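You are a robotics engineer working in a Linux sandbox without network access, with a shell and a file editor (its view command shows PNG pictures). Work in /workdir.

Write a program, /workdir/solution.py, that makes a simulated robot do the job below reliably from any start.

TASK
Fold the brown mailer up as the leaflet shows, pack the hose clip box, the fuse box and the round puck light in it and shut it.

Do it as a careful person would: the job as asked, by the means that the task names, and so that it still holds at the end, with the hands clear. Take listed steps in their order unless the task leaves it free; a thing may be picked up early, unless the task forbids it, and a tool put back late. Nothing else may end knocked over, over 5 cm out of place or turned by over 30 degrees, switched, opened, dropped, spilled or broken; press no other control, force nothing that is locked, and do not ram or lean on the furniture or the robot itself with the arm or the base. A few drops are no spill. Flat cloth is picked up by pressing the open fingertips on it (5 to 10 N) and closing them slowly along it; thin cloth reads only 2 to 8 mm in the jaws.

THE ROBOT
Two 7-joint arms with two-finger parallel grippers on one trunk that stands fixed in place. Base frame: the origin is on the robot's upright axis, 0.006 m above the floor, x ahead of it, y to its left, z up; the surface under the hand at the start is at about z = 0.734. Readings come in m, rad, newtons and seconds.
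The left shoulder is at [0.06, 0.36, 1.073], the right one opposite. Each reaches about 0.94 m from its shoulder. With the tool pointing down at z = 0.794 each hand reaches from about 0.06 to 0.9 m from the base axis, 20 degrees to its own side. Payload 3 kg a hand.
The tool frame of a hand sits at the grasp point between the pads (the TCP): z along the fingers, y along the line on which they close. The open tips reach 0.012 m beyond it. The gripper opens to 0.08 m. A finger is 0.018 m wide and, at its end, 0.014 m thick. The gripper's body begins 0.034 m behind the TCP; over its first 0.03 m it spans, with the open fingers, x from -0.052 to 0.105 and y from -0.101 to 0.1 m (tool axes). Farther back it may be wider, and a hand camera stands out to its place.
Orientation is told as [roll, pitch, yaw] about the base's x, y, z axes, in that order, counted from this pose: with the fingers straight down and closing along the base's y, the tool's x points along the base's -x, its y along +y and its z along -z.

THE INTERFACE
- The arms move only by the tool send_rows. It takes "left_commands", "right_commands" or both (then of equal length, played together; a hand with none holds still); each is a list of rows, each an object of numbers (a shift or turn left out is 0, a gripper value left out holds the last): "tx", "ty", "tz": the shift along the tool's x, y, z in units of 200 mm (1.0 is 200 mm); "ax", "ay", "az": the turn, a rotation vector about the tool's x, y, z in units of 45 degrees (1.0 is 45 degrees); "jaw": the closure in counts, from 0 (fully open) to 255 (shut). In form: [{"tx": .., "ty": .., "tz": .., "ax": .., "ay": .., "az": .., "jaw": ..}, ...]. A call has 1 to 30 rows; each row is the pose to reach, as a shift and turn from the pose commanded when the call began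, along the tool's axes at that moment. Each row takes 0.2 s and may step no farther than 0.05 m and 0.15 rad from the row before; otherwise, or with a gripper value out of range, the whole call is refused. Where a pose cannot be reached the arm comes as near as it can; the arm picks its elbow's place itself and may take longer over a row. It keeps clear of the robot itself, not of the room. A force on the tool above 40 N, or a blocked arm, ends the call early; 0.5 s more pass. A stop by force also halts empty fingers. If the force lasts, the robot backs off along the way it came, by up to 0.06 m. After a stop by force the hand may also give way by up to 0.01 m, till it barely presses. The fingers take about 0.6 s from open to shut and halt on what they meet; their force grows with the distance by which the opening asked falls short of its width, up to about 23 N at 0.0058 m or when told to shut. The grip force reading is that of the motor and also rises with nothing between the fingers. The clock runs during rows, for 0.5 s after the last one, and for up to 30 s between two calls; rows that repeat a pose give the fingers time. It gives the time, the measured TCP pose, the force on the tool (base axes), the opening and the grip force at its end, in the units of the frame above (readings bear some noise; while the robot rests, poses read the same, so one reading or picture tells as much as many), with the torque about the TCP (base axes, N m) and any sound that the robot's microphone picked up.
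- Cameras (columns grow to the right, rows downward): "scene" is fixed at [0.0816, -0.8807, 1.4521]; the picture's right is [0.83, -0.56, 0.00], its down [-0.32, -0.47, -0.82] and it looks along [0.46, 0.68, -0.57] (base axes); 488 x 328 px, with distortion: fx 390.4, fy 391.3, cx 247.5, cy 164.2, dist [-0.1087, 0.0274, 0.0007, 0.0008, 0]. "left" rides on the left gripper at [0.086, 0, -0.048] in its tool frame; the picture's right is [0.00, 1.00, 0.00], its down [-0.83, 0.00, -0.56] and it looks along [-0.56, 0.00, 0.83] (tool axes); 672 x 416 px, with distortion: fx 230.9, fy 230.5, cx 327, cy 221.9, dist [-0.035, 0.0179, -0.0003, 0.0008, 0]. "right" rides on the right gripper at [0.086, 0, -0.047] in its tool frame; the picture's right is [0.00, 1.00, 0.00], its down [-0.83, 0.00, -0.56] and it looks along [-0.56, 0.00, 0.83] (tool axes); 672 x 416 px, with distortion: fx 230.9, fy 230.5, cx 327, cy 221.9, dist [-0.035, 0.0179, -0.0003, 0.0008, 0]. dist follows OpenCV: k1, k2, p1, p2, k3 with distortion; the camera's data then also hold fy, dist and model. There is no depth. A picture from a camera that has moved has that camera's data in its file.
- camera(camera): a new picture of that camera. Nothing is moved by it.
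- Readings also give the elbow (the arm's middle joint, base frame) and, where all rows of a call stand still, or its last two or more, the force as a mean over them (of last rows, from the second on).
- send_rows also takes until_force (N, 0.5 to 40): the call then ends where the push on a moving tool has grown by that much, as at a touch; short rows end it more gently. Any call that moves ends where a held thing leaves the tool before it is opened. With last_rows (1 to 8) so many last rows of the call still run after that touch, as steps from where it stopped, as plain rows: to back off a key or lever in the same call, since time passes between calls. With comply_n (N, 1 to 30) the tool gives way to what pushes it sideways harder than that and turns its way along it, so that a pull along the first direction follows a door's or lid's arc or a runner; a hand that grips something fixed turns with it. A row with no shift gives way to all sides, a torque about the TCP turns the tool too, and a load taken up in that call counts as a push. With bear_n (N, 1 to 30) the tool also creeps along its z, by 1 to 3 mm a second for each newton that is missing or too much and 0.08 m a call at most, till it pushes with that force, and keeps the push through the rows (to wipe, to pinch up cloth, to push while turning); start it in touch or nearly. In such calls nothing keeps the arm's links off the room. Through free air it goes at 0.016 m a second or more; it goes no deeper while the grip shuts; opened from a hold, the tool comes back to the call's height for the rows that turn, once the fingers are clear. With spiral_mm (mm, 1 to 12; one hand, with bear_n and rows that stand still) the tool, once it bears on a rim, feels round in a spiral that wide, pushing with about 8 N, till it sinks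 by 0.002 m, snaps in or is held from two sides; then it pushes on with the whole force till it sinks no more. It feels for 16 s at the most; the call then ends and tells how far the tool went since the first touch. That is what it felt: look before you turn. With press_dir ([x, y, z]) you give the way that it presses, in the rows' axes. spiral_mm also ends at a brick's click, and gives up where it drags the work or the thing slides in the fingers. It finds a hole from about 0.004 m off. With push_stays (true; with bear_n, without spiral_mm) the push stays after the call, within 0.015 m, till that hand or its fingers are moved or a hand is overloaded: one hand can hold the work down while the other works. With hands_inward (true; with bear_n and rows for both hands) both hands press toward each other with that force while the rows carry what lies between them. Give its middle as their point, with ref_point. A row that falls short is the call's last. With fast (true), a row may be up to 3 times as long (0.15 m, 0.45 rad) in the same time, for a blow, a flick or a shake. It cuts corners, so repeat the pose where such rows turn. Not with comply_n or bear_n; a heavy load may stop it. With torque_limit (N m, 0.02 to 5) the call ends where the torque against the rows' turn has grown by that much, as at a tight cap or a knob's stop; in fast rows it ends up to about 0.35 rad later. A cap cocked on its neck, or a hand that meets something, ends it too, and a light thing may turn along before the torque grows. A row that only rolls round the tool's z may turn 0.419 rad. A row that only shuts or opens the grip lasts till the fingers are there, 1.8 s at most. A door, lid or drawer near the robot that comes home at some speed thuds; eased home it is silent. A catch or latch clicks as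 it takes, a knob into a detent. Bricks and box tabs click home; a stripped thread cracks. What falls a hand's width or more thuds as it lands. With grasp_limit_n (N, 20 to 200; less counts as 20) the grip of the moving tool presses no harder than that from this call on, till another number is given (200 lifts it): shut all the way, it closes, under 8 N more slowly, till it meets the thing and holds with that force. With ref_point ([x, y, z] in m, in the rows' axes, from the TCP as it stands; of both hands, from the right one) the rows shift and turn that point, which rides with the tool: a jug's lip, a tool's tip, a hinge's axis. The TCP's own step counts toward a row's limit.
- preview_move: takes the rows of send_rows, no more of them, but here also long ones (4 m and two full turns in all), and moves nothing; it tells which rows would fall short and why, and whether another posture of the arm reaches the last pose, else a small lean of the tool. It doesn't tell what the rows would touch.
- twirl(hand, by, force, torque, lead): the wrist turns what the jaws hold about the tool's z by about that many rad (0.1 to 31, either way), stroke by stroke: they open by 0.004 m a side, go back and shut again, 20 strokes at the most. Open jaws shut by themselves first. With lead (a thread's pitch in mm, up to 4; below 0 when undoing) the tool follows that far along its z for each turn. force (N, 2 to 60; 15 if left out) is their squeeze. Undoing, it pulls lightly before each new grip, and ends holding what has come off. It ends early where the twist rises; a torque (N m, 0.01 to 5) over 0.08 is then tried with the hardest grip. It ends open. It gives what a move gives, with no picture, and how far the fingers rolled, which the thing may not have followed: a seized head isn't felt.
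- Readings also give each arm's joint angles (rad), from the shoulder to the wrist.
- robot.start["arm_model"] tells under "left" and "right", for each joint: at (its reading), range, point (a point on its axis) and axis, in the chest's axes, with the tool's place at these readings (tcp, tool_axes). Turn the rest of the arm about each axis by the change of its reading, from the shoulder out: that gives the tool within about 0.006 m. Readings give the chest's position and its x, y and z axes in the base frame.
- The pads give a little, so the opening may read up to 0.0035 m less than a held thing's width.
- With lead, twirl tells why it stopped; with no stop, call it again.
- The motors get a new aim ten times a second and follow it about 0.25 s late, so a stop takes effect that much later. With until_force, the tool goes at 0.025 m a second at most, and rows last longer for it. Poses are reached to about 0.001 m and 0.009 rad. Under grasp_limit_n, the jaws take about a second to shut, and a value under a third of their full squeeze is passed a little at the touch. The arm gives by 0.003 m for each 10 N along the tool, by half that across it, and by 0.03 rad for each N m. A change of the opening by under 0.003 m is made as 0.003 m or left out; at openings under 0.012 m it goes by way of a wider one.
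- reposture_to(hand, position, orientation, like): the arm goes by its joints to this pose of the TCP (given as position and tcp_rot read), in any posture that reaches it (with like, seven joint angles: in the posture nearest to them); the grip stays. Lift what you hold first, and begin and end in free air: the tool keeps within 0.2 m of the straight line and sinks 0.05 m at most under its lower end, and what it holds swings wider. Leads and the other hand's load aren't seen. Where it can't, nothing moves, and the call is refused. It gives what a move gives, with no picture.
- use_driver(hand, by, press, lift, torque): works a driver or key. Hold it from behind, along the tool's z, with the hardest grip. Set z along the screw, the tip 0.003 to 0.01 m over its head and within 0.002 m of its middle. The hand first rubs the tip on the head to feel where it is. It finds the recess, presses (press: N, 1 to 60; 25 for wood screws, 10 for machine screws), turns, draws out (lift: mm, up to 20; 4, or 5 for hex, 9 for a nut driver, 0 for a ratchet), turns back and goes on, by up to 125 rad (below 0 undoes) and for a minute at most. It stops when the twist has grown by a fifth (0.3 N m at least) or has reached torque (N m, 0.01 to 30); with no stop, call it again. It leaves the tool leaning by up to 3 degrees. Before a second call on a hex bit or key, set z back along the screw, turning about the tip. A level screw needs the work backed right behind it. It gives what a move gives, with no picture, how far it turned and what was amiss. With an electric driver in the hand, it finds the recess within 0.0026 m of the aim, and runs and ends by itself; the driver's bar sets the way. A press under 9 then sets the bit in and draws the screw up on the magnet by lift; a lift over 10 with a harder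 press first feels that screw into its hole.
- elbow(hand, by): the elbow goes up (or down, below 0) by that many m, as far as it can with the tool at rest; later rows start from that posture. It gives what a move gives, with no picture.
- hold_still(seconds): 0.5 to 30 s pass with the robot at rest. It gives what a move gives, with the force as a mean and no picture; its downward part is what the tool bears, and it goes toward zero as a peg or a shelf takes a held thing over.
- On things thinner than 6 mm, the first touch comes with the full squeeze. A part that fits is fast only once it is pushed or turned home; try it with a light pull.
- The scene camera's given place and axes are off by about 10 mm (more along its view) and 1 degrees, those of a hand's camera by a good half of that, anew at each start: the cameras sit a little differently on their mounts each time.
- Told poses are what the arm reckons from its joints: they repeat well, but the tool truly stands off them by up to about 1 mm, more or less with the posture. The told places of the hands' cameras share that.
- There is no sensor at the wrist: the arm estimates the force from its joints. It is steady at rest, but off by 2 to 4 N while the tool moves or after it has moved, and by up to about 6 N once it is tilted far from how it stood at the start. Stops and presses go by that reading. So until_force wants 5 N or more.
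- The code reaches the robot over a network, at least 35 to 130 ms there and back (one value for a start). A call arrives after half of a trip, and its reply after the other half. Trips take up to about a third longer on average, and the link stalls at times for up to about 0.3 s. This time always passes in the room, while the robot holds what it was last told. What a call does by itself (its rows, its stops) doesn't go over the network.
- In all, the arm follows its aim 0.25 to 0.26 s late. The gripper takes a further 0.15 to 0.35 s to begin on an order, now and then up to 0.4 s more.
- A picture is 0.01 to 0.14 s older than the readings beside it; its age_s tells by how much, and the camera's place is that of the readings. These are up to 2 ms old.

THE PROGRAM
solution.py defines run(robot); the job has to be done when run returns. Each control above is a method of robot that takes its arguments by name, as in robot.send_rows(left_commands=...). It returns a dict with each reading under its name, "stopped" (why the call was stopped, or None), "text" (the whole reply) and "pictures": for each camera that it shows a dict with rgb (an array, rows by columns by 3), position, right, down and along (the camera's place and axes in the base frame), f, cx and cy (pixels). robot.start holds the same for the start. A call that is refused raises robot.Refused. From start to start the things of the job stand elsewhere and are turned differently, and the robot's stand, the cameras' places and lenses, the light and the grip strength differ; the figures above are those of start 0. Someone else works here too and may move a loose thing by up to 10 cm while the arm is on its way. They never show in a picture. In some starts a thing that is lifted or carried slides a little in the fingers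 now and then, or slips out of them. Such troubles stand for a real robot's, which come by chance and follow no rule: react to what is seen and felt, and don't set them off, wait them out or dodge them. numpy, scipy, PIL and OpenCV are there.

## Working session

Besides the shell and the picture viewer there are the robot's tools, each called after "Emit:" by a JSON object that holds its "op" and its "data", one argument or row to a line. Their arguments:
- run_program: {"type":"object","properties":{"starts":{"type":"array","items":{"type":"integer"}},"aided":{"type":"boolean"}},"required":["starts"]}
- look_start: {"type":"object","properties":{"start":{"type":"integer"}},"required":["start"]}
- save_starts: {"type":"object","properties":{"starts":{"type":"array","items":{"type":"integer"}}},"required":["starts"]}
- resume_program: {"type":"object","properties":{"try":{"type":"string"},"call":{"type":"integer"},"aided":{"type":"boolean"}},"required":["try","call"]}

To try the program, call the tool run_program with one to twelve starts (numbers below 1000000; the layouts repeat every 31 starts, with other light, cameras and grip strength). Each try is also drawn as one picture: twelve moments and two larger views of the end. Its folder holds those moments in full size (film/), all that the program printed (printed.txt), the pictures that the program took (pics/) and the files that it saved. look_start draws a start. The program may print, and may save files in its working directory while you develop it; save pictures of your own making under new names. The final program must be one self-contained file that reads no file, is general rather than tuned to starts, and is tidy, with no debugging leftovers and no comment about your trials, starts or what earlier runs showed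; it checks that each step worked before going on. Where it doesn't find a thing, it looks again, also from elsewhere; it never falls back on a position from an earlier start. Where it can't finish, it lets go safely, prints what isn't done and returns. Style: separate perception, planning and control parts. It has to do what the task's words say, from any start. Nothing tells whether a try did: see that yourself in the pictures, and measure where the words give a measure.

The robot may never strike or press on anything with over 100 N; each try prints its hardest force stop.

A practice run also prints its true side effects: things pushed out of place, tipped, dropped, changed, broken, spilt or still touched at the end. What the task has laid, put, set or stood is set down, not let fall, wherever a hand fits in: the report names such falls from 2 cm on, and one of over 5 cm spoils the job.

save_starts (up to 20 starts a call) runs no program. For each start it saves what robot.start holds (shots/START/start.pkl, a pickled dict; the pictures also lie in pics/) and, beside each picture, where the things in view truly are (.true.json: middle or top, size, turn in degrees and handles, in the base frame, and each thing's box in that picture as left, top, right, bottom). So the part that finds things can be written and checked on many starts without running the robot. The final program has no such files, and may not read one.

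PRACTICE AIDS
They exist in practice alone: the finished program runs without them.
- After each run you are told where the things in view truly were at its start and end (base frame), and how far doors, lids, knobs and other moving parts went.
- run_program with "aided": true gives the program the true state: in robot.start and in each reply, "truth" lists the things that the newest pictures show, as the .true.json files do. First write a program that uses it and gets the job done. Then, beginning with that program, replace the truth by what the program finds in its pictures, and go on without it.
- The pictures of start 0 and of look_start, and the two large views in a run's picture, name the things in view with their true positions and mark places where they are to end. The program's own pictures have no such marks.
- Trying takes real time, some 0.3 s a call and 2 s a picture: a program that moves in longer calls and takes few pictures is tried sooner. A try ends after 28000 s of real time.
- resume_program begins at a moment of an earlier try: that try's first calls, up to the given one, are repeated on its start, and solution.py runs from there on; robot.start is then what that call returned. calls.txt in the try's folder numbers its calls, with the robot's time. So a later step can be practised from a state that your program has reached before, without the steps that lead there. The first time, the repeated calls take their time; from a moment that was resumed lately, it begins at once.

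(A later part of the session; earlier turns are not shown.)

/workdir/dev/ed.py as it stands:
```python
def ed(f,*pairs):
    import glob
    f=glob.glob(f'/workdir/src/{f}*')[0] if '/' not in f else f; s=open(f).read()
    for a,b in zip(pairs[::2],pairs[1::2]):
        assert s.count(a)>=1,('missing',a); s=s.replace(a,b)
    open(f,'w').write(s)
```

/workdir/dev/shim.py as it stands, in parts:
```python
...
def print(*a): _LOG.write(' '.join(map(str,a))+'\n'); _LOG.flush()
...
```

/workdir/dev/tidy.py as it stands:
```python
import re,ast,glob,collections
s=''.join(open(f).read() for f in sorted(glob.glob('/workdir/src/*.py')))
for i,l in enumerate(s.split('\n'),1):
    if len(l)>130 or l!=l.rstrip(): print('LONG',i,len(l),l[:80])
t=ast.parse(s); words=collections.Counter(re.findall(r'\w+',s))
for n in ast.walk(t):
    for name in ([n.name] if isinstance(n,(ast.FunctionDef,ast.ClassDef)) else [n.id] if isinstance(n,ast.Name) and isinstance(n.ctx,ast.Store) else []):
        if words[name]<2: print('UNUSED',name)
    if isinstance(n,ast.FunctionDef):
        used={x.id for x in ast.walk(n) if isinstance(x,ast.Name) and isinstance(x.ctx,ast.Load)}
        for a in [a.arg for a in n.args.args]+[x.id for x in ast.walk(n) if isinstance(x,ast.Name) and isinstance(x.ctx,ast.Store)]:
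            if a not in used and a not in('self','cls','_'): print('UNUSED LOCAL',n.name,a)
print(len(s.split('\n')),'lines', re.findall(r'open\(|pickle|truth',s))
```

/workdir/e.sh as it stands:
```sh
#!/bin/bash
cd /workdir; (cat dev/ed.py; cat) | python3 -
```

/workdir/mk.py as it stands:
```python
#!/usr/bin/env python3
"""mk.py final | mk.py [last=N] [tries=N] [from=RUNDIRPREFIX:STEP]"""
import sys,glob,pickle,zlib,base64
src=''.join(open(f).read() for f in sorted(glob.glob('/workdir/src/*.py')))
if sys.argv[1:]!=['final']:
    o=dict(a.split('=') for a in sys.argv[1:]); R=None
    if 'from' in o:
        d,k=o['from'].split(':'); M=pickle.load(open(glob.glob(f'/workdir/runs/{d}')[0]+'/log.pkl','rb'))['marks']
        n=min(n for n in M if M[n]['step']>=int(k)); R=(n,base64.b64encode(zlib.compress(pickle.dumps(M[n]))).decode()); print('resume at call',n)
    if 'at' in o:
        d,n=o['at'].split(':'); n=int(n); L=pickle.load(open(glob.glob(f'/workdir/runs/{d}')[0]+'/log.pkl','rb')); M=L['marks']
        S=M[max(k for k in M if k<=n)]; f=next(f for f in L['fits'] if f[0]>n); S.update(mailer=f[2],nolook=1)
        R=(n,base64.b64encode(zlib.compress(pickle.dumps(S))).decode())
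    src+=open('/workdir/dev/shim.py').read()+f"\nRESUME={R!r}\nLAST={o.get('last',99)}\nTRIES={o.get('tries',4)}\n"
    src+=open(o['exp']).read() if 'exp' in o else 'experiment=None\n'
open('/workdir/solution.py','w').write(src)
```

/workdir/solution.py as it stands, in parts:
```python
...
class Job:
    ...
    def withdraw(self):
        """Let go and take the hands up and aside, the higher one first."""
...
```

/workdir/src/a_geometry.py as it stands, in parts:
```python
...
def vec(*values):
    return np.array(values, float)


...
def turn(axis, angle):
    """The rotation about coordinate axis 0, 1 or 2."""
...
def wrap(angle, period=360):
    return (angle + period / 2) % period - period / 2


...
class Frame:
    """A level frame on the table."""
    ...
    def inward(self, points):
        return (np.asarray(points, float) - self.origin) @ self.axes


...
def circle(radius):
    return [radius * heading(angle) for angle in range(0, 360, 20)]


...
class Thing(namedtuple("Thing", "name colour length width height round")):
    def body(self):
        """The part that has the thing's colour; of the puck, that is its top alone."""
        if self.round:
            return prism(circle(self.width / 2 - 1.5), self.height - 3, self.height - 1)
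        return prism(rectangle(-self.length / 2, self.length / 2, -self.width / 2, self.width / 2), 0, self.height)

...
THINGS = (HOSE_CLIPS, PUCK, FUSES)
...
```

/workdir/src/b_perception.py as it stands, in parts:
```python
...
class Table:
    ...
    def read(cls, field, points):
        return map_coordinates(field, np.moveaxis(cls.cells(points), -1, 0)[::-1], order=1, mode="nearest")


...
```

```bash
cd /workdir && cat > dev/inbox.py <<'E'
exec(open('/workdir/dev/rp.py').read())
for d in sorted(glob.glob('/workdir/runs/'+sys.argv[1])):
    L=pickle.load(open(d+'/log.pkl','rb'))['log']; o=d[23:]
    for th in THINGS:
        for e in L[::-1]:
            T={t['name']:t for t in e.get('truth',[])}
            if th.name in T and 'brown mailer' in T:
                m,t=T['brown mailer'],T[th.name]; F=Frame(1000*m['centre'][0],1000*m['centre'][1],m['yaw']+90,1000*m['centre'][2]-1.5)
                p=F.inward(1000*vec(*t['centre'])); y=wrap(t['yaw']-F.yaw,180)
                b=(np.array([(*c,0) for c in circle(28)]) if th.round else th.body()@turn(2,y).T)+p
                o+=' | %s@%d u%.0f..%.0f v%.0f..%.0f z%.0f t%d'%(th.colour[0],L[-1]['n']-e['n'],b[:,0].min(),b[:,0].max(),b[:,1].min(),b[:,1].max(),p[2],t['tilt']); break
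    print(o)
E
python3 dev/inbox.py '080*'; python3 dev/inbox.py '07[2357]*'; grep -B8 -A6 "met something" runs/080_start379/out.txt | cut -c1-180
```

```text
372 | b@0 u-38..38 v-77..-29 z12 t0 | w@0 u-30..26 v30..85 z12 t0 | r@0 u-34..34 v-25..19 z12 t0
373 | b@0 u-42..34 v-78..-30 z12 t0 | w@0 u-29..27 v26..82 z12 t0 | r@0 u-35..33 v-25..19 z12 t0
374 | b@0 u-40..35 v-79..-33 z12 t0 | w@0 u-19..37 v28..83 z12 t0 | r@0 u-33..35 v-25..19 z12 t0
377 | b@0 u-42..36 v-83..-33 z12 t0 | w@0 u-24..32 v23..79 z12 t0 | r@0 u-34..36 v-28..18 z12 t0
378 | b@20 u-39..37 v-78..-30 z12 t0 | w@0 u-25..31 v25..81 z12 t0 | r@0 u-34..34 v-26..18 z12 t0
379 | b@0 u-39..37 v-79..-31 z12 t0 | w@0 u-23..33 v21..76 z12 t0 | r@0 u-36..34 v-27..17 z12 t0
381 | b@20 u-29..47 v-85..-38 z12 t0 | w@0 u-17..39 v29..84 z12 t0 | r@0 u-34..34 v-28..16 z12 t0
382 | b@0 u-40..36 v-80..-32 z12 t0 | w@0 u-24..32 v20..76 z12 t0 | r@0 u-35..35 v-30..16 z12 t0
383 | b@0 u-38..37 v-75..-29 z12 t0 | w@0 u-27..29 v23..79 z12 t0 | r@0 u-34..34 v-24..18 z12 t0
384 | b@0 u-38..38 v-77..-29 z12 t0 | w@0 u-23..33 v24..79 z12 t0 | r@20 u-34..34 v-26..18 z12 t0
322 | b@0 u-40..36 v-79..-31 z12 t0 | w@0 u-26..30 v22..78 z12 t0 | r@0 u-35..33 v-25..17 z12 t0
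323 | b@0 u-40..36 v-79..-31 z12 t0 | w@0 u-23..33 v22..77 z12 t0 | r@0 u-36..34 v-26..20 z12 t0
325 | b@0 u-38..37 v-77..-31 z12 t0 | w@0 u-22..34 v24..79 z12 t0 | r@0 u-32..36 v-25..17 z12 t0
326 | b@0 u-40..38 v-82..-32 z12 t0 | w@0 u-23..33 v24..79 z12 t0 | r@0 u-36..34 v-28..16 z12 t0
327 | b@0 u-36..39 v-75..-29 z12 t0 | w@0 u-26..30 v24..80 z12 t0 | r@0 u-35..33 v-23..19 z12 t0
328 | b@0 u-43..35 v-79..-29 z12 t0 | w@0 u-24..32 v20..76 z12 t0 | r@0 u-37..33 v-28..18 z12 t0
329 | b@0 u-39..37 v-80..-32 z12 t0 | w@0 u-20..36 v22..77 z12 t0 | r@0 u-34..34 v-27..17 z12 t0
331 | b@0 u-39..37 v-78..-30 z12 t0 | w@0 u-26..30 v24..80 z12 t0 | r@0 u-36..32 v-24..18 z12 t0
332 | b@0 u-40..35 v-77..-31 z12 t0 | w@0 u-26..30 v24..80 z12 t0 | r@0 u-36..32 v-25..17 z12 t0
333 | b@0 u-39..37 v-78..-30 z12 t0 | w@0 u-24..32 v24..80 z12 t0 | r@0 u-33..35 v-25..19 z12 t0
334 | b@0 u101..189 v-421..-341 z10 t0 | w@0 u-109..-53 v378..434 z10 t0 | r@0 u205..265 v201..279 z10 t0
335 | b@0 u-39..37 v-81..-33 z12 t0 | w@0 u-20..36 v31..87 z12 t0 | r@0 u-35..33 v-26..16 z12 t0
311 | b@0 u-39..37 v-77..-29 z12 t0 | w@0 u-26..30 v23..79 z12 t0 | r@0 u-35..33 v-23..19 z12 t0
313 | b@0 u-39..37 v-76..-28 z12 t0 | w@0 u-24..32 v26..82 z12 t0 | r@0 u-33..35 v-21..21 z12 t0
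318 | b@0 u-38..38 v-76..-28 z12 t0 | w@0 u-25..31 v24..80 z12 t0 | r@0 u-33..35 v-25..17 z12 t0
337 | b@0 u-37..38 v-75..-29 z12 t0 | w@0 u-25..31 v22..78 z12 t0 | r@0 u-33..35 v-25..17 z12 t0
338 | b@0 u-42..36 v-86..-34 z12 t0 | w@0 u-19..37 v20..76 z12 t0 | r@0 u-34..36 v-31..15 z12 t0
340 | b@0 u-41..35 v-76..-28 z12 t0 | w@0 u-26..30 v24..80 z12 t0 | r@0 u-34..34 v-24..20 z12 t0
337 | b@0 u-36..38 v-74..-28 z12 t0 | w@0 u-23..33 v23..79 z12 t0 | r@0 u-34..34 v-24..18 z12 t0
345 | b@0 u-42..34 v-82..-34 z12 t0 | w@0 u-22..34 v24..79 z12 t0 | r@0 u-35..35 v-28..16 z12 t0
[364] roll_up+5.follow R(-30 -293 12.1) F(-0 -10 1) g64.5 |M -1 1 -1 y-0|
[365] roll_up+6.follow R(-30 -271 64.2) F(-0 -8 6) g64.7 |M -1 1 -1 y-0| Ri=33 Rt=14
[366] roll_up+7.follow R(-31 -301 12.6) F(-0 0 0) g65.5 |M -1 1 -1 y-0| Ri=12 Rt=-0
[367] roll_up+8.follow R(-31 -248 68.4) F(-0 -3 3) g65.3 |M -1 -0 -1 y-0| Ri=56 Ro=2 Rt=14
[368] roll_up+9.follow R(-12 -214 65.4) F(-0 -2 2) g65.3 |M 2 2 -1 y1| Ri=92 Ro=0 Rt=11
[369] roll_up+10.follow R(-12 -86 87.2) F(1 -2 3) g65.7 |M 0 1 -1 y1| Rbe=87 Ri=90 Ro=66 Rt=9
[370] roll_side+13.creep R(-11 -86 83.6) F(-1 -5 6) g58.4 |M 0 1 -1 y1| Rfe=88 Ri=103 Ro=68 stopped in row 5 (right hand): TOUCH
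[371] roll_side+13.creep R(-11 -85 84.3) F(0 -3 7) g58.2 |M 0 1 -1 y1| stopped in row 4 (right hand): TOUCH
While trying to roll in the right wall: the right hand met something
[372] lift_away+3.rise R(-12 -86 93.9) F(-0 -2 2) g58.0 |M 0 1 -1 y1| Ri=72 Ro=70 Rt=5
[373] lift_away+5.travel R(-13 -87 340.7) F(0 0 2) g58.0 |M 0 -0 -1 y-0| Rfe=87 tuck=18
[374] lift_away+6.approach R(-5 -333 339.1) F(0 -0 1) g79.8 |M 0 -0 -1 y-0| Rbe=86
[375] lift_away+2.set_gap L(-65 78 47.8) F(-1 -2 6) g45.1 |M -1 3 -1 y-1|
[376] lift_away+3.rise L(-64 78 60.3) F(-1 -1 2) g45.1 |M -1 3 -1 y-1|
[377] lift_away+5.travel L(-65 79 340.2) F(-0 -2 2) g45.1 |M -1 3 -1 y-1| Ri=57
```

```bash
cd /workdir && ./e.sh <<'E'
ed('e','''    except Setback as setback:
        print(f"Stopped: {setback}. Not done: {', '.join(step.name for step in steps)}.")
    job.withdraw()''','''    except (Setback, robot.Refused) as reason:
        print(f"Stopped: {reason}. Not done: {', '.join(step.name for step in steps)}.")
    finally:
        job.withdraw()''')
E
python3 dev/tidy.py; ./mk.py final && python3 -c "import ast;ast.parse(open('/workdir/solution.py').read())" && tail -18 solution.py && md5sum solution.py && grep -n "#" solution.py | grep -v "# ====" | cut -c1-170
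```

```text
UNUSED run
1711 lines []
        worker.bear(12)
        self.link.wait(6)
        worker.rise(40)


def run(robot):
    job = Job(robot)
    steps = job.steps()
    try:
        job.survey()
        while steps:
            job.perform(steps[0])
            steps.pop(0)
        print("The mailer is folded, packed and shut.")
    except (Setback, robot.Refused) as reason:
        print(f"Stopped: {reason}. Not done: {', '.join(step.name for step in steps)}.")
    finally:
        job.withdraw()
e48d2633ed0b1f4dff2454cd619766ee  solution.py
18:# Geometry: the mailer, the things to pack, the hand
27:TIP, FINGER, OPEN = 12, 14, 80  # the tips' reach beyond the TCP, a finger's thickness, the full opening
28:CARD = 3  # the card's thickness
29:TABLE_HEIGHT = 740  # only where the search for the true height begins
31:# A hand's waypoint; what is None stays as it is.
157:CARRY = turn(1, -6)  # the hand's lean on a held thing, which keeps the wrist off the raised lid
158:GRIP_HEIGHT = 10  # of the fingertips over a held thing's bottom
168:# The hand's body, camera and rear block as seen from above, at yaw 0.
173:# Perception: outlines of known shapes, fitted to the colours in the hand cameras' pictures
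312:Fit = namedtuple("Fit", "state matched share")  # share: of the outline in sight, the part that lies on an edge
348:        slopes[abs(slopes) < 0.05] = 0  # an edge next to a crease tells nothing of its angle
437:        self.latched = set()  # the sides whose tabs were heard to click
526:# Planning: where to work, and the hands' paths (in the mailer's frame, for its left side)
529:CRUISE = 340  # a height that clears the raised lid and the leaflet
530:CRUISE_REACH = 715  # how far from its shoulder a hand gets at that height
531:UPRIGHT_REACH = 760  # and how far on the table, before it has to lean
597:# Within this outline a hand can't get at a loose thing once the walls and the lid stand.
614:NOTCH_PLAY = 5  # by which the blank lags behind the fingers that steer it
615:HUB = (20, 0)  # round this point of the blank, card reaches at least 135 mm in all directions
865:    PINCHES = (9.2, 9.6, 8.5, 9.4, 8.0, 9.9, 8.8)  # openings that may hold the tabs over their slots, by the grip's strength
909:    CREASE = 192.7  # the tuck's crease, along back wall and lid
949:# Each thing's place across the box, and the lean with which the hand's body fits between the side walls.
962:# Control: waypoints to rows
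965:ELBOW_SWING = 0.8  # rad
1070:        self.level = 0  # by how much the table is felt to lie higher, where the hand works
1161:# The job: each step is looked at, done, and looked at again
1165:EAR_IN = 76  # an ear that is bent less bars the side wall
1166:# creases: the angles that the step aims at; done: whether what was last seen and heard is good enough.
1168:# way: the base-frame poses by which the hand has come since it took the thing.
1185:        self.views = []  # the latest look from above
1186:        self.load = None  # the thing last picked up
1228:    # ---- Hands ----
1282:    # ---- Looking ----
1315:        # An ear that still sticks out shows against the table only from behind and above its own side.
1352:    # ---- Holding and moving the mailer ----
1388:            # While the blank lies flat, everything is within reach; so room is made then for the later steps too.
1435:    # ---- Folding the box ----
1498:            # Until one side is latched, the push on the ear tips the back wall outward.
1570:    # ---- Packing ----
1653:    # ---- Shutting ----
```

Emit:
{"op": "run_program", "data": {
  "starts": [385,386,387,388,389,391,392,393,394,395,396,400],
  "aided": false
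}}

```text
start 385: the program ran to its end; ended at 1224 s after 562 calls; force stops 0; side effects: none; picture: runs/081_start385/film.png
truly, at the start (base frame, m): brown mailer middle [0.51, 0.084, 0.744], turned -86.0 degrees; hose clip box middle [0.479, -0.3, 0.752], turned -21.0 degrees; brown mailer inside top [0.514, 0.084, 0.745], turned -86.0 degrees; fuse box middle [0.685, 0.429, 0.751], turned 136.0 degrees; round puck light middle [0.789, 0.264, 0.751], turned 132.0 degrees; brown mailer right inner wall middle [0.527, -0.127, 0.744], turned to 0.0 degrees (shut 90.0, open 0.0); brown mailer right wall top middle [0.524, -0.09, 0.744], turned to 0.0 degrees (shut 90.0, open 0.0); brown mailer right outer wall middle [0.521, -0.053, 0.744], turned to 0.0 degrees (shut 90.0, open 0.0); brown mailer right front ear middle [0.424, -0.052, 0.744], turned to -0.0 degrees (shut 90.0, open 0.0); brown mailer left inner wall middle [0.494, 0.295, 0.744], turned to 0.0 degrees (shut 90.0, open 0.0); brown mailer left wall top middle [0.497, 0.258, 0.744], turned to 0.0 degrees (shut 90.0, open 0.0); brown mailer right back ear middle [0.617, -0.037, 0.744], turned to 0.0 degrees (shut 90.0, open 0.0); brown mailer left back ear middle [0.597, 0.22, 0.744], turned to 0.0 degrees (shut 90.0, open 0.0); brown mailer left outer wall middle [0.5, 0.221, 0.744], turned to 0.0 degrees (shut 90.0, open 0.0); brown mailer left lid wing middle [0.696, 0.216, 0.744], turned to 0.0 degrees (shut 90.0, open 0.0); brown mailer left front ear middle [0.404, 0.205, 0.744], turned to -0.0 degrees (shut 90.0, open 0.0)
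truly, at the end (base frame, m): brown mailer middle [0.511, 0.003, 0.744], turned 2.0 degrees; brown mailer left wall top middle [0.411, 0.0, 0.812], turned to 87.2 degrees (shut 90.0, open 0.0); brown mailer lid middle [0.511, 0.004, 0.809], turned to 91.1 degrees (shut 90.0, open 0.0); brown mailer back wall middle [0.509, 0.067, 0.778], turned to 91.0 degrees (shut 90.0, open 0.0); brown mailer front wall middle [0.514, -0.061, 0.777], turned to 89.3 degrees (shut 90.0, open 0.0); brown mailer tuck flap middle [0.514, -0.058, 0.776], turned to 88.5 degrees (shut 90.0, open 0.0); brown mailer left lid wing middle [0.421, 0.0, 0.784], turned to 93.1 degrees (shut 90.0, open 0.0); brown mailer left inner wall middle [0.415, 0.0, 0.778], turned to 92.1 degrees (shut 90.0, open 0.0); brown mailer left outer wall middle [0.408, -0.001, 0.778], turned to 89.6 degrees (shut 90.0, open 0.0); brown mailer right wall top middle [0.612, 0.007, 0.812], turned to 87.6 degrees (shut 90.0, open 0.0); brown mailer right inner wall middle [0.608, 0.007, 0.778], turned to 91.8 degrees (shut 90.0, open 0.0); brown mailer right outer wall middle [0.615, 0.007, 0.778], turned to 89.6 degrees (shut 90.0, open 0.0)
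truly, parts that move: brown mailer right inner wall turns from 90 (shut) to 0 (open) degrees: 0 at the start, 0 to 139.3 on the way, 91.8 at the end; brown mailer right wall top turns from 90 (shut) to 0 (open) degrees: 0 at the start, -0.1 to 91.3 on the way, 87.6 at the end; brown mailer right outer wall turns from 90 (shut) to 0 (open) degrees: 0 at the start, 0 to 90.5 on the way, 89.6 at the end; brown mailer right front ear turns from 90 (shut) to 0 (open) degrees: -0 at the start, -19 to 153 on the way, 89.6 at the end; brown mailer left inner wall turns from 90 (shut) to 0 (open) degrees: 0 at the start, 0 to 134.7 on the way, 92.1 at the end; brown mailer left wall top turns from 90 (shut) to 0 (open) degrees: 0 at the start, 0 to 91.4 on the way, 87.2 at the end; brown mailer right back ear turns from 90 (shut) to 0 (open) degrees: 0 at the start, -19.6 to 146.7 on the way, 89.6 at the end; brown mailer left back ear turns from 90 (shut) to 0 (open) degrees: 0 at the start, -19.6 to 147.9 on the way, 89.6 at the end
The mailer is folded, packed and shut.

start 386: the program ran to its end; ended at 1243 s after 563 calls; force stops 0; side effects: none; picture: runs/081_start386/film.png
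truly, at the start (base frame, m): brown mailer middle [0.604, -0.193, 0.733], turned -104.0 degrees; hose clip box middle [0.359, -0.307, 0.741], turned 4.0 degrees; brown mailer inside top [0.608, -0.194, 0.735], turned -104.0 degrees; fuse box middle [0.643, 0.134, 0.741], turned 41.0 degrees; round puck light middle [0.508, 0.146, 0.741], turned -90.0 degrees; brown mailer right outer wall middle [0.57, -0.326, 0.733], turned to 0.0 degrees (shut 90.0, open 0.0); brown mailer right wall top middle [0.561, -0.362, 0.733], turned to 0.0 degrees (shut 90.0, open 0.0); brown mailer right inner wall middle [0.551, -0.398, 0.733], turned to 0.0 degrees (shut 90.0, open 0.0); brown mailer right back ear middle [0.666, -0.342, 0.733], turned to 0.0 degrees (shut 90.0, open 0.0); brown mailer right front ear middle [0.478, -0.294, 0.733], turned to -0.0 degrees (shut 90.0, open 0.0); brown mailer left front ear middle [0.543, -0.044, 0.733], turned to -0.0 degrees (shut 90.0, open 0.0); brown mailer back wall middle [0.699, -0.218, 0.733], turned to -0.0 degrees (shut 90.0, open 0.0); brown mailer right lid wing middle [0.764, -0.356, 0.733], turned to 0.0 degrees (shut 90.0, open 0.0); brown mailer front wall middle [0.51, -0.169, 0.733], turned to 0.0 degrees (shut 90.0, open 0.0); brown mailer lid middle [0.793, -0.242, 0.733], turned to -0.0 degrees (shut 90.0, open 0.0); brown mailer left inner wall middle [0.657, 0.012, 0.733], turned to 0.0 degrees (shut 90.0, open 0.0)
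truly, at the end (base frame, m): brown mailer middle [0.512, 0.005, 0.733], turned 1.0 degrees; brown mailer left wall top middle [0.412, 0.003, 0.802], turned to 87.2 degrees (shut 90.0, open 0.0); brown mailer lid middle [0.512, 0.005, 0.799], turned to 91.3 degrees (shut 90.0, open 0.0); brown mailer front wall middle [0.513, -0.06, 0.767], turned to 89.3 degrees (shut 90.0, open 0.0); brown mailer back wall middle [0.511, 0.068, 0.768], turned to 90.9 degrees (shut 90.0, open 0.0); brown mailer tuck flap middle [0.513, -0.057, 0.766], turned to 88.3 degrees (shut 90.0, open 0.0); brown mailer left lid wing middle [0.421, 0.004, 0.774], turned to 92.5 degrees (shut 90.0, open 0.0); brown mailer left outer wall middle [0.409, 0.003, 0.768], turned to 89.6 degrees (shut 90.0, open 0.0); brown mailer right wall top middle [0.612, 0.007, 0.802], turned to 87.6 degrees (shut 90.0, open 0.0); brown mailer right lid wing middle [0.603, 0.007, 0.774], turned to 93.1 degrees (shut 90.0, open 0.0); brown mailer right inner wall middle [0.608, 0.006, 0.768], turned to 91.8 degrees (shut 90.0, open 0.0); brown mailer right outer wall middle [0.616, 0.007, 0.768], turned to 89.6 degrees (shut 90.0, open 0.0)
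truly, parts that move: brown mailer right outer wall turns from 90 (shut) to 0 (open) degrees: 0 at the start, 0 to 90.5 on the way, 89.6 at the end; brown mailer right wall top turns from 90 (shut) to 0 (open) degrees: 0 at the start, -0.1 to 91.4 on the way, 87.6 at the end; brown mailer right inner wall turns from 90 (shut) to 0 (open) degrees: 0 at the start, 0 to 140.6 on the way, 91.8 at the end; brown mailer right back ear turns from 90 (shut) to 0 (open) degrees: 0 at the start, -20.2 to 146.6 on the way, 89.6 at the end; brown mailer right front ear turns from 90 (shut) to 0 (open) degrees: -0 at the start, -16.8 to 151.3 on the way, 89.6 at the end; brown mailer left front ear turns from 90 (shut) to 0 (open) degrees: -0 at the start, -16.8 to 151.6 on the way, 89.6 at the end; brown mailer back wall turns from 90 (shut) to 0 (open) degrees: -0 at the start, -0 to 145 on the way, 90.9 at the end; brown mailer right lid wing turns from 90 (shut) to 0 (open) degrees: 0 at the start, 0 to 160.2 on the way, 93.1 at the end
The mailer is folded, packed and shut.

start 387: the program ran to its end; ended at 1200 s after 562 calls; force stops 0; side effects: none; picture: runs/081_start387/film.png
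truly, at the start (base frame, m): brown mailer middle [0.388, -0.156, 0.75], turned -66.0 degrees; hose clip box middle [0.442, -0.468, 0.758], turned 132.0 degrees; brown mailer inside top [0.392, -0.154, 0.752], turned -66.0 degrees; fuse box middle [0.478, 0.23, 0.758], turned 0.0 degrees; round puck light middle [0.58, 0.322, 0.758], turned -178.0 degrees; brown mailer right wall top middle [0.459, -0.315, 0.75], turned to 0.0 degrees (shut 90.0, open 0.0); brown mailer right outer wall middle [0.444, -0.281, 0.75], turned to 0.0 degrees (shut 90.0, open 0.0); brown mailer right inner wall middle [0.474, -0.349, 0.75], turned to 0.0 degrees (shut 90.0, open 0.0); brown mailer right back ear middle [0.529, -0.234, 0.75], turned to 0.0 degrees (shut 90.0, open 0.0); brown mailer right front ear middle [0.352, -0.312, 0.75], turned to -0.0 degrees (shut 90.0, open 0.0); brown mailer back wall middle [0.478, -0.116, 0.75], turned to -0.0 degrees (shut 90.0, open 0.0); brown mailer right lid wing middle [0.614, -0.184, 0.75], turned to 0.0 degrees (shut 90.0, open 0.0); brown mailer front wall middle [0.299, -0.195, 0.75], turned to 0.0 degrees (shut 90.0, open 0.0); brown mailer left lid wing middle [0.519, 0.031, 0.75], turned to 0.0 degrees (shut 90.0, open 0.0); brown mailer left back ear middle [0.425, 0.001, 0.75], turned to 0.0 degrees (shut 90.0, open 0.0); brown mailer lid middle [0.566, -0.077, 0.75], turned to -0.0 degrees (shut 90.0, open 0.0)
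truly, at the end (base frame, m): brown mailer middle [0.511, 0.003, 0.75], turned 2.0 degrees; brown mailer left wall top middle [0.411, 0.0, 0.818], turned to 88.1 degrees (shut 90.0, open 0.0); brown mailer lid middle [0.511, 0.004, 0.816], turned to 91.0 degrees (shut 90.0, open 0.0); brown mailer back wall middle [0.509, 0.067, 0.784], turned to 91.1 degrees (shut 90.0, open 0.0); brown mailer front wall middle [0.513, -0.061, 0.784], turned to 89.2 degrees (shut 90.0, open 0.0); brown mailer tuck flap middle [0.513, -0.058, 0.783], turned to 88.6 degrees (shut 90.0, open 0.0); brown mailer left lid wing middle [0.42, 0.001, 0.79], turned to 92.6 degrees (shut 90.0, open 0.0); brown mailer left outer wall middle [0.407, 0.0, 0.784], turned to 89.6 degrees (shut 90.0, open 0.0); brown mailer right wall top middle [0.611, 0.006, 0.818], turned to 88.5 degrees (shut 90.0, open 0.0); brown mailer right inner wall middle [0.607, 0.006, 0.785], turned to 90.9 degrees (shut 90.0, open 0.0); brown mailer right outer wall middle [0.614, 0.006, 0.784], turned to 89.6 degrees (shut 90.0, open 0.0)
truly, parts that move: brown mailer right wall top turns from 90 (shut) to 0 (open) degrees: 0 at the start, -0.1 to 91.5 on the way, 88.5 at the end; brown mailer right outer wall turns from 90 (shut) to 0 (open) degrees: 0 at the start, 0 to 90.5 on the way, 89.6 at the end; brown mailer right inner wall turns from 90 (shut) to 0 (open) degrees: 0 at the start, 0 to 139.1 on the way, 90.9 at the end; brown mailer right back ear turns from 90 (shut) to 0 (open) degrees: 0 at the start, -20.9 to 146.4 on the way, 89.6 at the end; brown mailer right front ear turns from 90 (shut) to 0 (open) degrees: -0 at the start, -22.2 to 152.9 on the way, 89.6 at the end; brown mailer back wall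 turns from 90 (shut) to 0 (open) degrees: -0 at the start, -0 to 145.3 on the way, 91.1 at the end; brown mailer right lid wing turns from 90 (shut) to 0 (open) degrees: 0 at the start, 0 to 159.6 on the way, 92.8 at the end; brown mailer front wall turns from 90 (shut) to 0 (open) degrees: 0 at the start, 0 to 144.5 on the way, 89.2 at the end
The mailer is folded, packed and shut.

start 388: the program ran to its end; ended at 1164 s after 545 calls; force stops 0; side effects: none; picture: runs/081_start388/film.png
truly, at the start (base frame, m): brown mailer middle [0.544, 0.014, 0.746], turned -103.0 degrees; hose clip box middle [0.766, -0.342, 0.754], turned -163.0 degrees; brown mailer inside top [0.548, 0.013, 0.748], turned -103.0 degrees; fuse box middle [0.39, 0.403, 0.754], turned -86.0 degrees; round puck light middle [0.541, 0.333, 0.754], turned 80.0 degrees; brown mailer right lid wing middle [0.709, -0.144, 0.746], turned to 0.0 degrees (shut 90.0, open 0.0); brown mailer right back ear middle [0.61, -0.133, 0.746], turned to 0.0 degrees (shut 90.0, open 0.0); brown mailer lid middle [0.734, -0.029, 0.746], turned to -0.0 degrees (shut 90.0, open 0.0); brown mailer back wall middle [0.64, -0.008, 0.746], turned to -0.0 degrees (shut 90.0, open 0.0); brown mailer tuck flap middle [0.824, -0.05, 0.746], turned to -0.0 degrees (shut 90.0, open 0.0); brown mailer left inner wall middle [0.592, 0.22, 0.746], turned to 0.0 degrees (shut 90.0, open 0.0); brown mailer left front ear middle [0.479, 0.161, 0.746], turned to -0.0 degrees (shut 90.0, open 0.0); brown mailer right outer wall middle [0.514, -0.12, 0.746], turned to 0.0 degrees (shut 90.0, open 0.0); brown mailer left wall top middle [0.583, 0.185, 0.746], turned to 0.0 degrees (shut 90.0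, open 0.0); brown mailer right wall top middle [0.506, -0.156, 0.746], turned to 0.0 degrees (shut 90.0, open 0.0); brown mailer right inner wall middle [0.497, -0.192, 0.746], turned to 0.0 degrees (shut 90.0, open 0.0)
truly, at the end (base frame, m): brown mailer middle [0.511, 0.006, 0.746], turned 0.0 degrees; brown mailer left wall top middle [0.41, 0.005, 0.815], turned to 86.8 degrees (shut 90.0, open 0.0); brown mailer lid middle [0.511, 0.006, 0.812], turned to 91.2 degrees (shut 90.0, open 0.0); brown mailer back wall middle [0.51, 0.069, 0.78], turned to 91.0 degrees (shut 90.0, open 0.0); brown mailer front wall middle [0.511, -0.058, 0.78], turned to 89.3 degrees (shut 90.0, open 0.0); brown mailer tuck flap middle [0.511, -0.055, 0.779], turned to 88.5 degrees (shut 90.0, open 0.0); brown mailer left lid wing middle [0.42, 0.006, 0.786], turned to 92.2 degrees (shut 90.0, open 0.0); brown mailer left inner wall middle [0.414, 0.005, 0.781], turned to 92.5 degrees (shut 90.0, open 0.0); brown mailer right wall top middle [0.611, 0.007, 0.814], turned to 87.5 degrees (shut 90.0, open 0.0); brown mailer left outer wall middle [0.407, 0.005, 0.78], turned to 89.6 degrees (shut 90.0, open 0.0); brown mailer right inner wall middle [0.607, 0.007, 0.781], turned to 91.9 degrees (shut 90.0, open 0.0); brown mailer right outer wall middle [0.614, 0.007, 0.78], turned to 89.6 degrees (shut 90.0, open 0.0)
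truly, parts that move: brown mailer right lid wing turns from 90 (shut) to 0 (open) degrees: 0 at the start, 0 to 159.8 on the way, 92.9 at the end; brown mailer right back ear turns from 90 (shut) to 0 (open) degrees: 0 at the start, -21.2 to 145.6 on the way, 89.6 at the end; brown mailer lid turns from 90 (shut) to 0 (open) degrees: -0 at the start, -0.9 to 91.2 on the way, 91.2 at the end; brown mailer back wall turns from 90 (shut) to 0 (open) degrees: -0 at the start, -0 to 145.4 on the way, 91 at the end; brown mailer tuck flap turns from 90 (shut) to 0 (open) degrees: -0 at the start, -0 to 110.3 on the way, 88.5 at the end; brown mailer left inner wall turns from 90 (shut) to 0 (open) degrees: 0 at the start, 0 to 134.5 on the way, 92.5 at the end; brown mailer left front ear turns from 90 (shut) to 0 (open) degrees: -0 at the start, -17.9 to 150 on the way, 89.6 at the end; brown mailer right outer wall turns from 90 (shut) to 0 (open) degrees: 0 at the start, 0 to 90.4 on the way, 89.6 at the end
The mailer is folded, packed and shut.

start 389: the program ran to its end; ended at 1212 s after 576 calls; force stops 0; side effects: none; picture: runs/081_start389/film.png
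truly, at the start (base frame, m): brown mailer middle [0.5, 0.032, 0.733], turned -85.0 degrees; hose clip box middle [0.503, -0.385, 0.741], turned 104.0 degrees; brown mailer inside top [0.504, 0.032, 0.735], turned -85.0 degrees; fuse box middle [0.365, 0.246, 0.741], turned 27.0 degrees; round puck light middle [0.491, 0.388, 0.741], turned 43.0 degrees; brown mailer left inner wall middle [0.483, 0.242, 0.733], turned to 0.0 degrees (shut 90.0, open 0.0); brown mailer left wall top middle [0.486, 0.206, 0.733], turned to 0.0 degrees (shut 90.0, open 0.0); brown mailer left back ear middle [0.586, 0.168, 0.733], turned to 0.0 degrees (shut 90.0, open 0.0); brown mailer left outer wall middle [0.489, 0.169, 0.733], turned to 0.0 degrees (shut 90.0, open 0.0); brown mailer right inner wall middle [0.518, -0.179, 0.733], turned to 0.0 degrees (shut 90.0, open 0.0); brown mailer right back ear middle [0.607, -0.089, 0.733], turned to 0.0 degrees (shut 90.0, open 0.0); brown mailer right wall top middle [0.515, -0.143, 0.733], turned to 0.0 degrees (shut 90.0, open 0.0); mailer leaflet middle [0.909, -0.268, 0.864], turned -87.0 degrees; brown mailer right outer wall middle [0.512, -0.106, 0.733], turned to 0.0 degrees (shut 90.0, open 0.0); brown mailer left lid wing middle [0.685, 0.165, 0.733], turned to 0.0 degrees (shut 90.0, open 0.0); brown mailer right lid wing middle [0.705, -0.069, 0.733], turned to 0.0 degrees (shut 90.0, open 0.0)
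truly, at the end (base frame, m): brown mailer middle [0.51, -0.001, 0.733], turned 0.0 degrees; brown mailer left wall top middle [0.41, -0.001, 0.801], turned to 88.4 degrees (shut 90.0, open 0.0); brown mailer lid middle [0.51, -0.001, 0.799], turned to 91.1 degrees (shut 90.0, open 0.0); brown mailer back wall middle [0.511, 0.062, 0.767], turned to 91.0 degrees (shut 90.0, open 0.0); brown mailer front wall middle [0.51, -0.065, 0.767], turned to 89.3 degrees (shut 90.0, open 0.0); brown mailer tuck flap middle [0.51, -0.062, 0.766], turned to 88.5 degrees (shut 90.0, open 0.0); brown mailer left lid wing middle [0.42, 0.0, 0.773], turned to 94.5 degrees (shut 90.0, open 0.0); brown mailer left outer wall middle [0.407, -0.001, 0.767], turned to 89.6 degrees (shut 90.0, open 0.0); brown mailer right wall top middle [0.611, -0.002, 0.801], turned to 87.4 degrees (shut 90.0, open 0.0); brown mailer right inner wall middle [0.607, -0.002, 0.768], turned to 92.0 degrees (shut 90.0, open 0.0); brown mailer right outer wall middle [0.614, -0.002, 0.767], turned to 89.6 degrees (shut 90.0, open 0.0)
truly, parts that move: brown mailer left inner wall turns from 90 (shut) to 0 (open) degrees: 0 at the start, 0 to 131.2 on the way, 91 at the end; brown mailer left wall top turns from 90 (shut) to 0 (open) degrees: 0 at the start, 0 to 89.8 on the way, 88.4 at the end; brown mailer left back ear turns from 90 (shut) to 0 (open) degrees: 0 at the start, -18.5 to 146.6 on the way, 89.6 at the end; brown mailer left outer wall turns from 90 (shut) to 0 (open) degrees: 0 at the start, 0 to 90.4 on the way, 89.6 at the end; brown mailer right inner wall turns from 90 (shut) to 0 (open) degrees: 0 at the start, 0 to 140.4 on the way, 92 at the end; brown mailer right back ear turns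 from 90 (shut) to 0 (open) degrees: 0 at the start, -18.5 to 148.1 on the way, 89.6 at the end; brown mailer right wall top turns from 90 (shut) to 0 (open) degrees: 0 at the start, -0.2 to 91.4 on the way, 87.4 at the end; brown mailer right outer wall turns from 90 (shut) to 0 (open) degrees: 0 at the start, 0 to 90.4 on the way, 89.6 at the end
The mailer is folded, packed and shut.

start 391: the program ran to its end; ended at 1337 s after 619 calls; force stops 0; side effects: none; picture: runs/081_start391/film.png
truly, at the start (base frame, m): brown mailer middle [0.64, 0.077, 0.748], turned -172.0 degrees; hose clip box middle [0.519, -0.349, 0.756], turned -167.0 degrees; brown mailer inside top [0.64, 0.073, 0.749], turned -172.0 degrees; fuse box middle [0.63, 0.369, 0.755], turned -152.0 degrees; round puck light middle [0.462, 0.36, 0.755], turned 3.0 degrees; brown mailer right lid wing middle [0.549, -0.132, 0.748], turned to 0.0 degrees (shut 90.0, open 0.0); brown mailer right back ear middle [0.525, -0.036, 0.748], turned to 0.0 degrees (shut 90.0, open 0.0); brown mailer lid middle [0.665, -0.115, 0.748], turned to -0.0 degrees (shut 90.0, open 0.0); brown mailer tuck flap middle [0.678, -0.207, 0.748], turned to -0.0 degrees (shut 90.0, open 0.0); brown mailer back wall middle [0.653, -0.02, 0.748], turned to -0.0 degrees (shut 90.0, open 0.0); brown mailer right front ear middle [0.499, 0.156, 0.748], turned to -0.0 degrees (shut 90.0, open 0.0); brown mailer right outer wall middle [0.503, 0.059, 0.748], turned to 0.0 degrees (shut 90.0, open 0.0); brown mailer right wall top middle [0.466, 0.054, 0.748], turned to 0.0 degrees (shut 90.0, open 0.0); brown mailer right inner wall middle [0.43, 0.049, 0.748], turned to 0.0 degrees (shut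 90.0, open 0.0); brown mailer front wall middle [0.627, 0.174, 0.748], turned to 0.0 degrees (shut 90.0, open 0.0); brown mailer left lid wing middle [0.782, -0.1, 0.748], turned to 0.0 degrees (shut 90.0, open 0.0)
truly, at the end (base frame, m): brown mailer middle [0.511, 0.007, 0.748], turned 2.0 degrees; brown mailer left wall top middle [0.411, 0.004, 0.816], turned to 87.5 degrees (shut 90.0, open 0.0); brown mailer lid middle [0.511, 0.007, 0.813], turned to 91.4 degrees (shut 90.0, open 0.0); brown mailer back wall middle [0.509, 0.07, 0.782], turned to 90.7 degrees (shut 90.0, open 0.0); brown mailer front wall middle [0.513, -0.058, 0.782], turned to 89.3 degrees (shut 90.0, open 0.0); brown mailer tuck flap middle [0.513, -0.054, 0.781], turned to 88.2 degrees (shut 90.0, open 0.0); brown mailer left lid wing middle [0.42, 0.005, 0.788], turned to 91.7 degrees (shut 90.0, open 0.0); brown mailer right wall top middle [0.611, 0.01, 0.816], turned to 87.6 degrees (shut 90.0, open 0.0); brown mailer left outer wall middle [0.408, 0.004, 0.782], turned to 89.6 degrees (shut 90.0, open 0.0); brown mailer right inner wall middle [0.607, 0.01, 0.783], turned to 91.8 degrees (shut 90.0, open 0.0); brown mailer right outer wall middle [0.615, 0.01, 0.782], turned to 89.6 degrees (shut 90.0, open 0.0)
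truly, parts that move: brown mailer right lid wing turns from 90 (shut) to 0 (open) degrees: 0 at the start, 0 to 157.7 on the way, 91.2 at the end; brown mailer right back ear turns from 90 (shut) to 0 (open) degrees: 0 at the start, -18.2 to 148.1 on the way, 89.6 at the end; brown mailer lid turns from 90 (shut) to 0 (open) degrees: -0 at the start, -1.5 to 91.4 on the way, 91.4 at the end; brown mailer tuck flap turns from 90 (shut) to 0 (open) degrees: -0 at the start, -0 to 109.7 on the way, 88.2 at the end; brown mailer back wall turns from 90 (shut) to 0 (open) degrees: -0 at the start, -0 to 144.2 on the way, 90.7 at the end; brown mailer right front ear turns from 90 (shut) to 0 (open) degrees: -0 at the start, -16.3 to 151.9 on the way, 89.6 at the end; brown mailer right outer wall turns from 90 (shut) to 0 (open) degrees: 0 at the start, 0 to 90.4 on the way, 89.6 at the end; brown mailer right wall top turns from 90 (shut) to 0 (open) degrees: 0 at the start, -0.1 to 91.2 on the way, 87.6 at the end
The mailer is folded, packed and shut.

start 392: the program ran to its end; ended at 1422 s after 677 calls; force stops 0; side effects: none; picture: runs/081_start392/film.png
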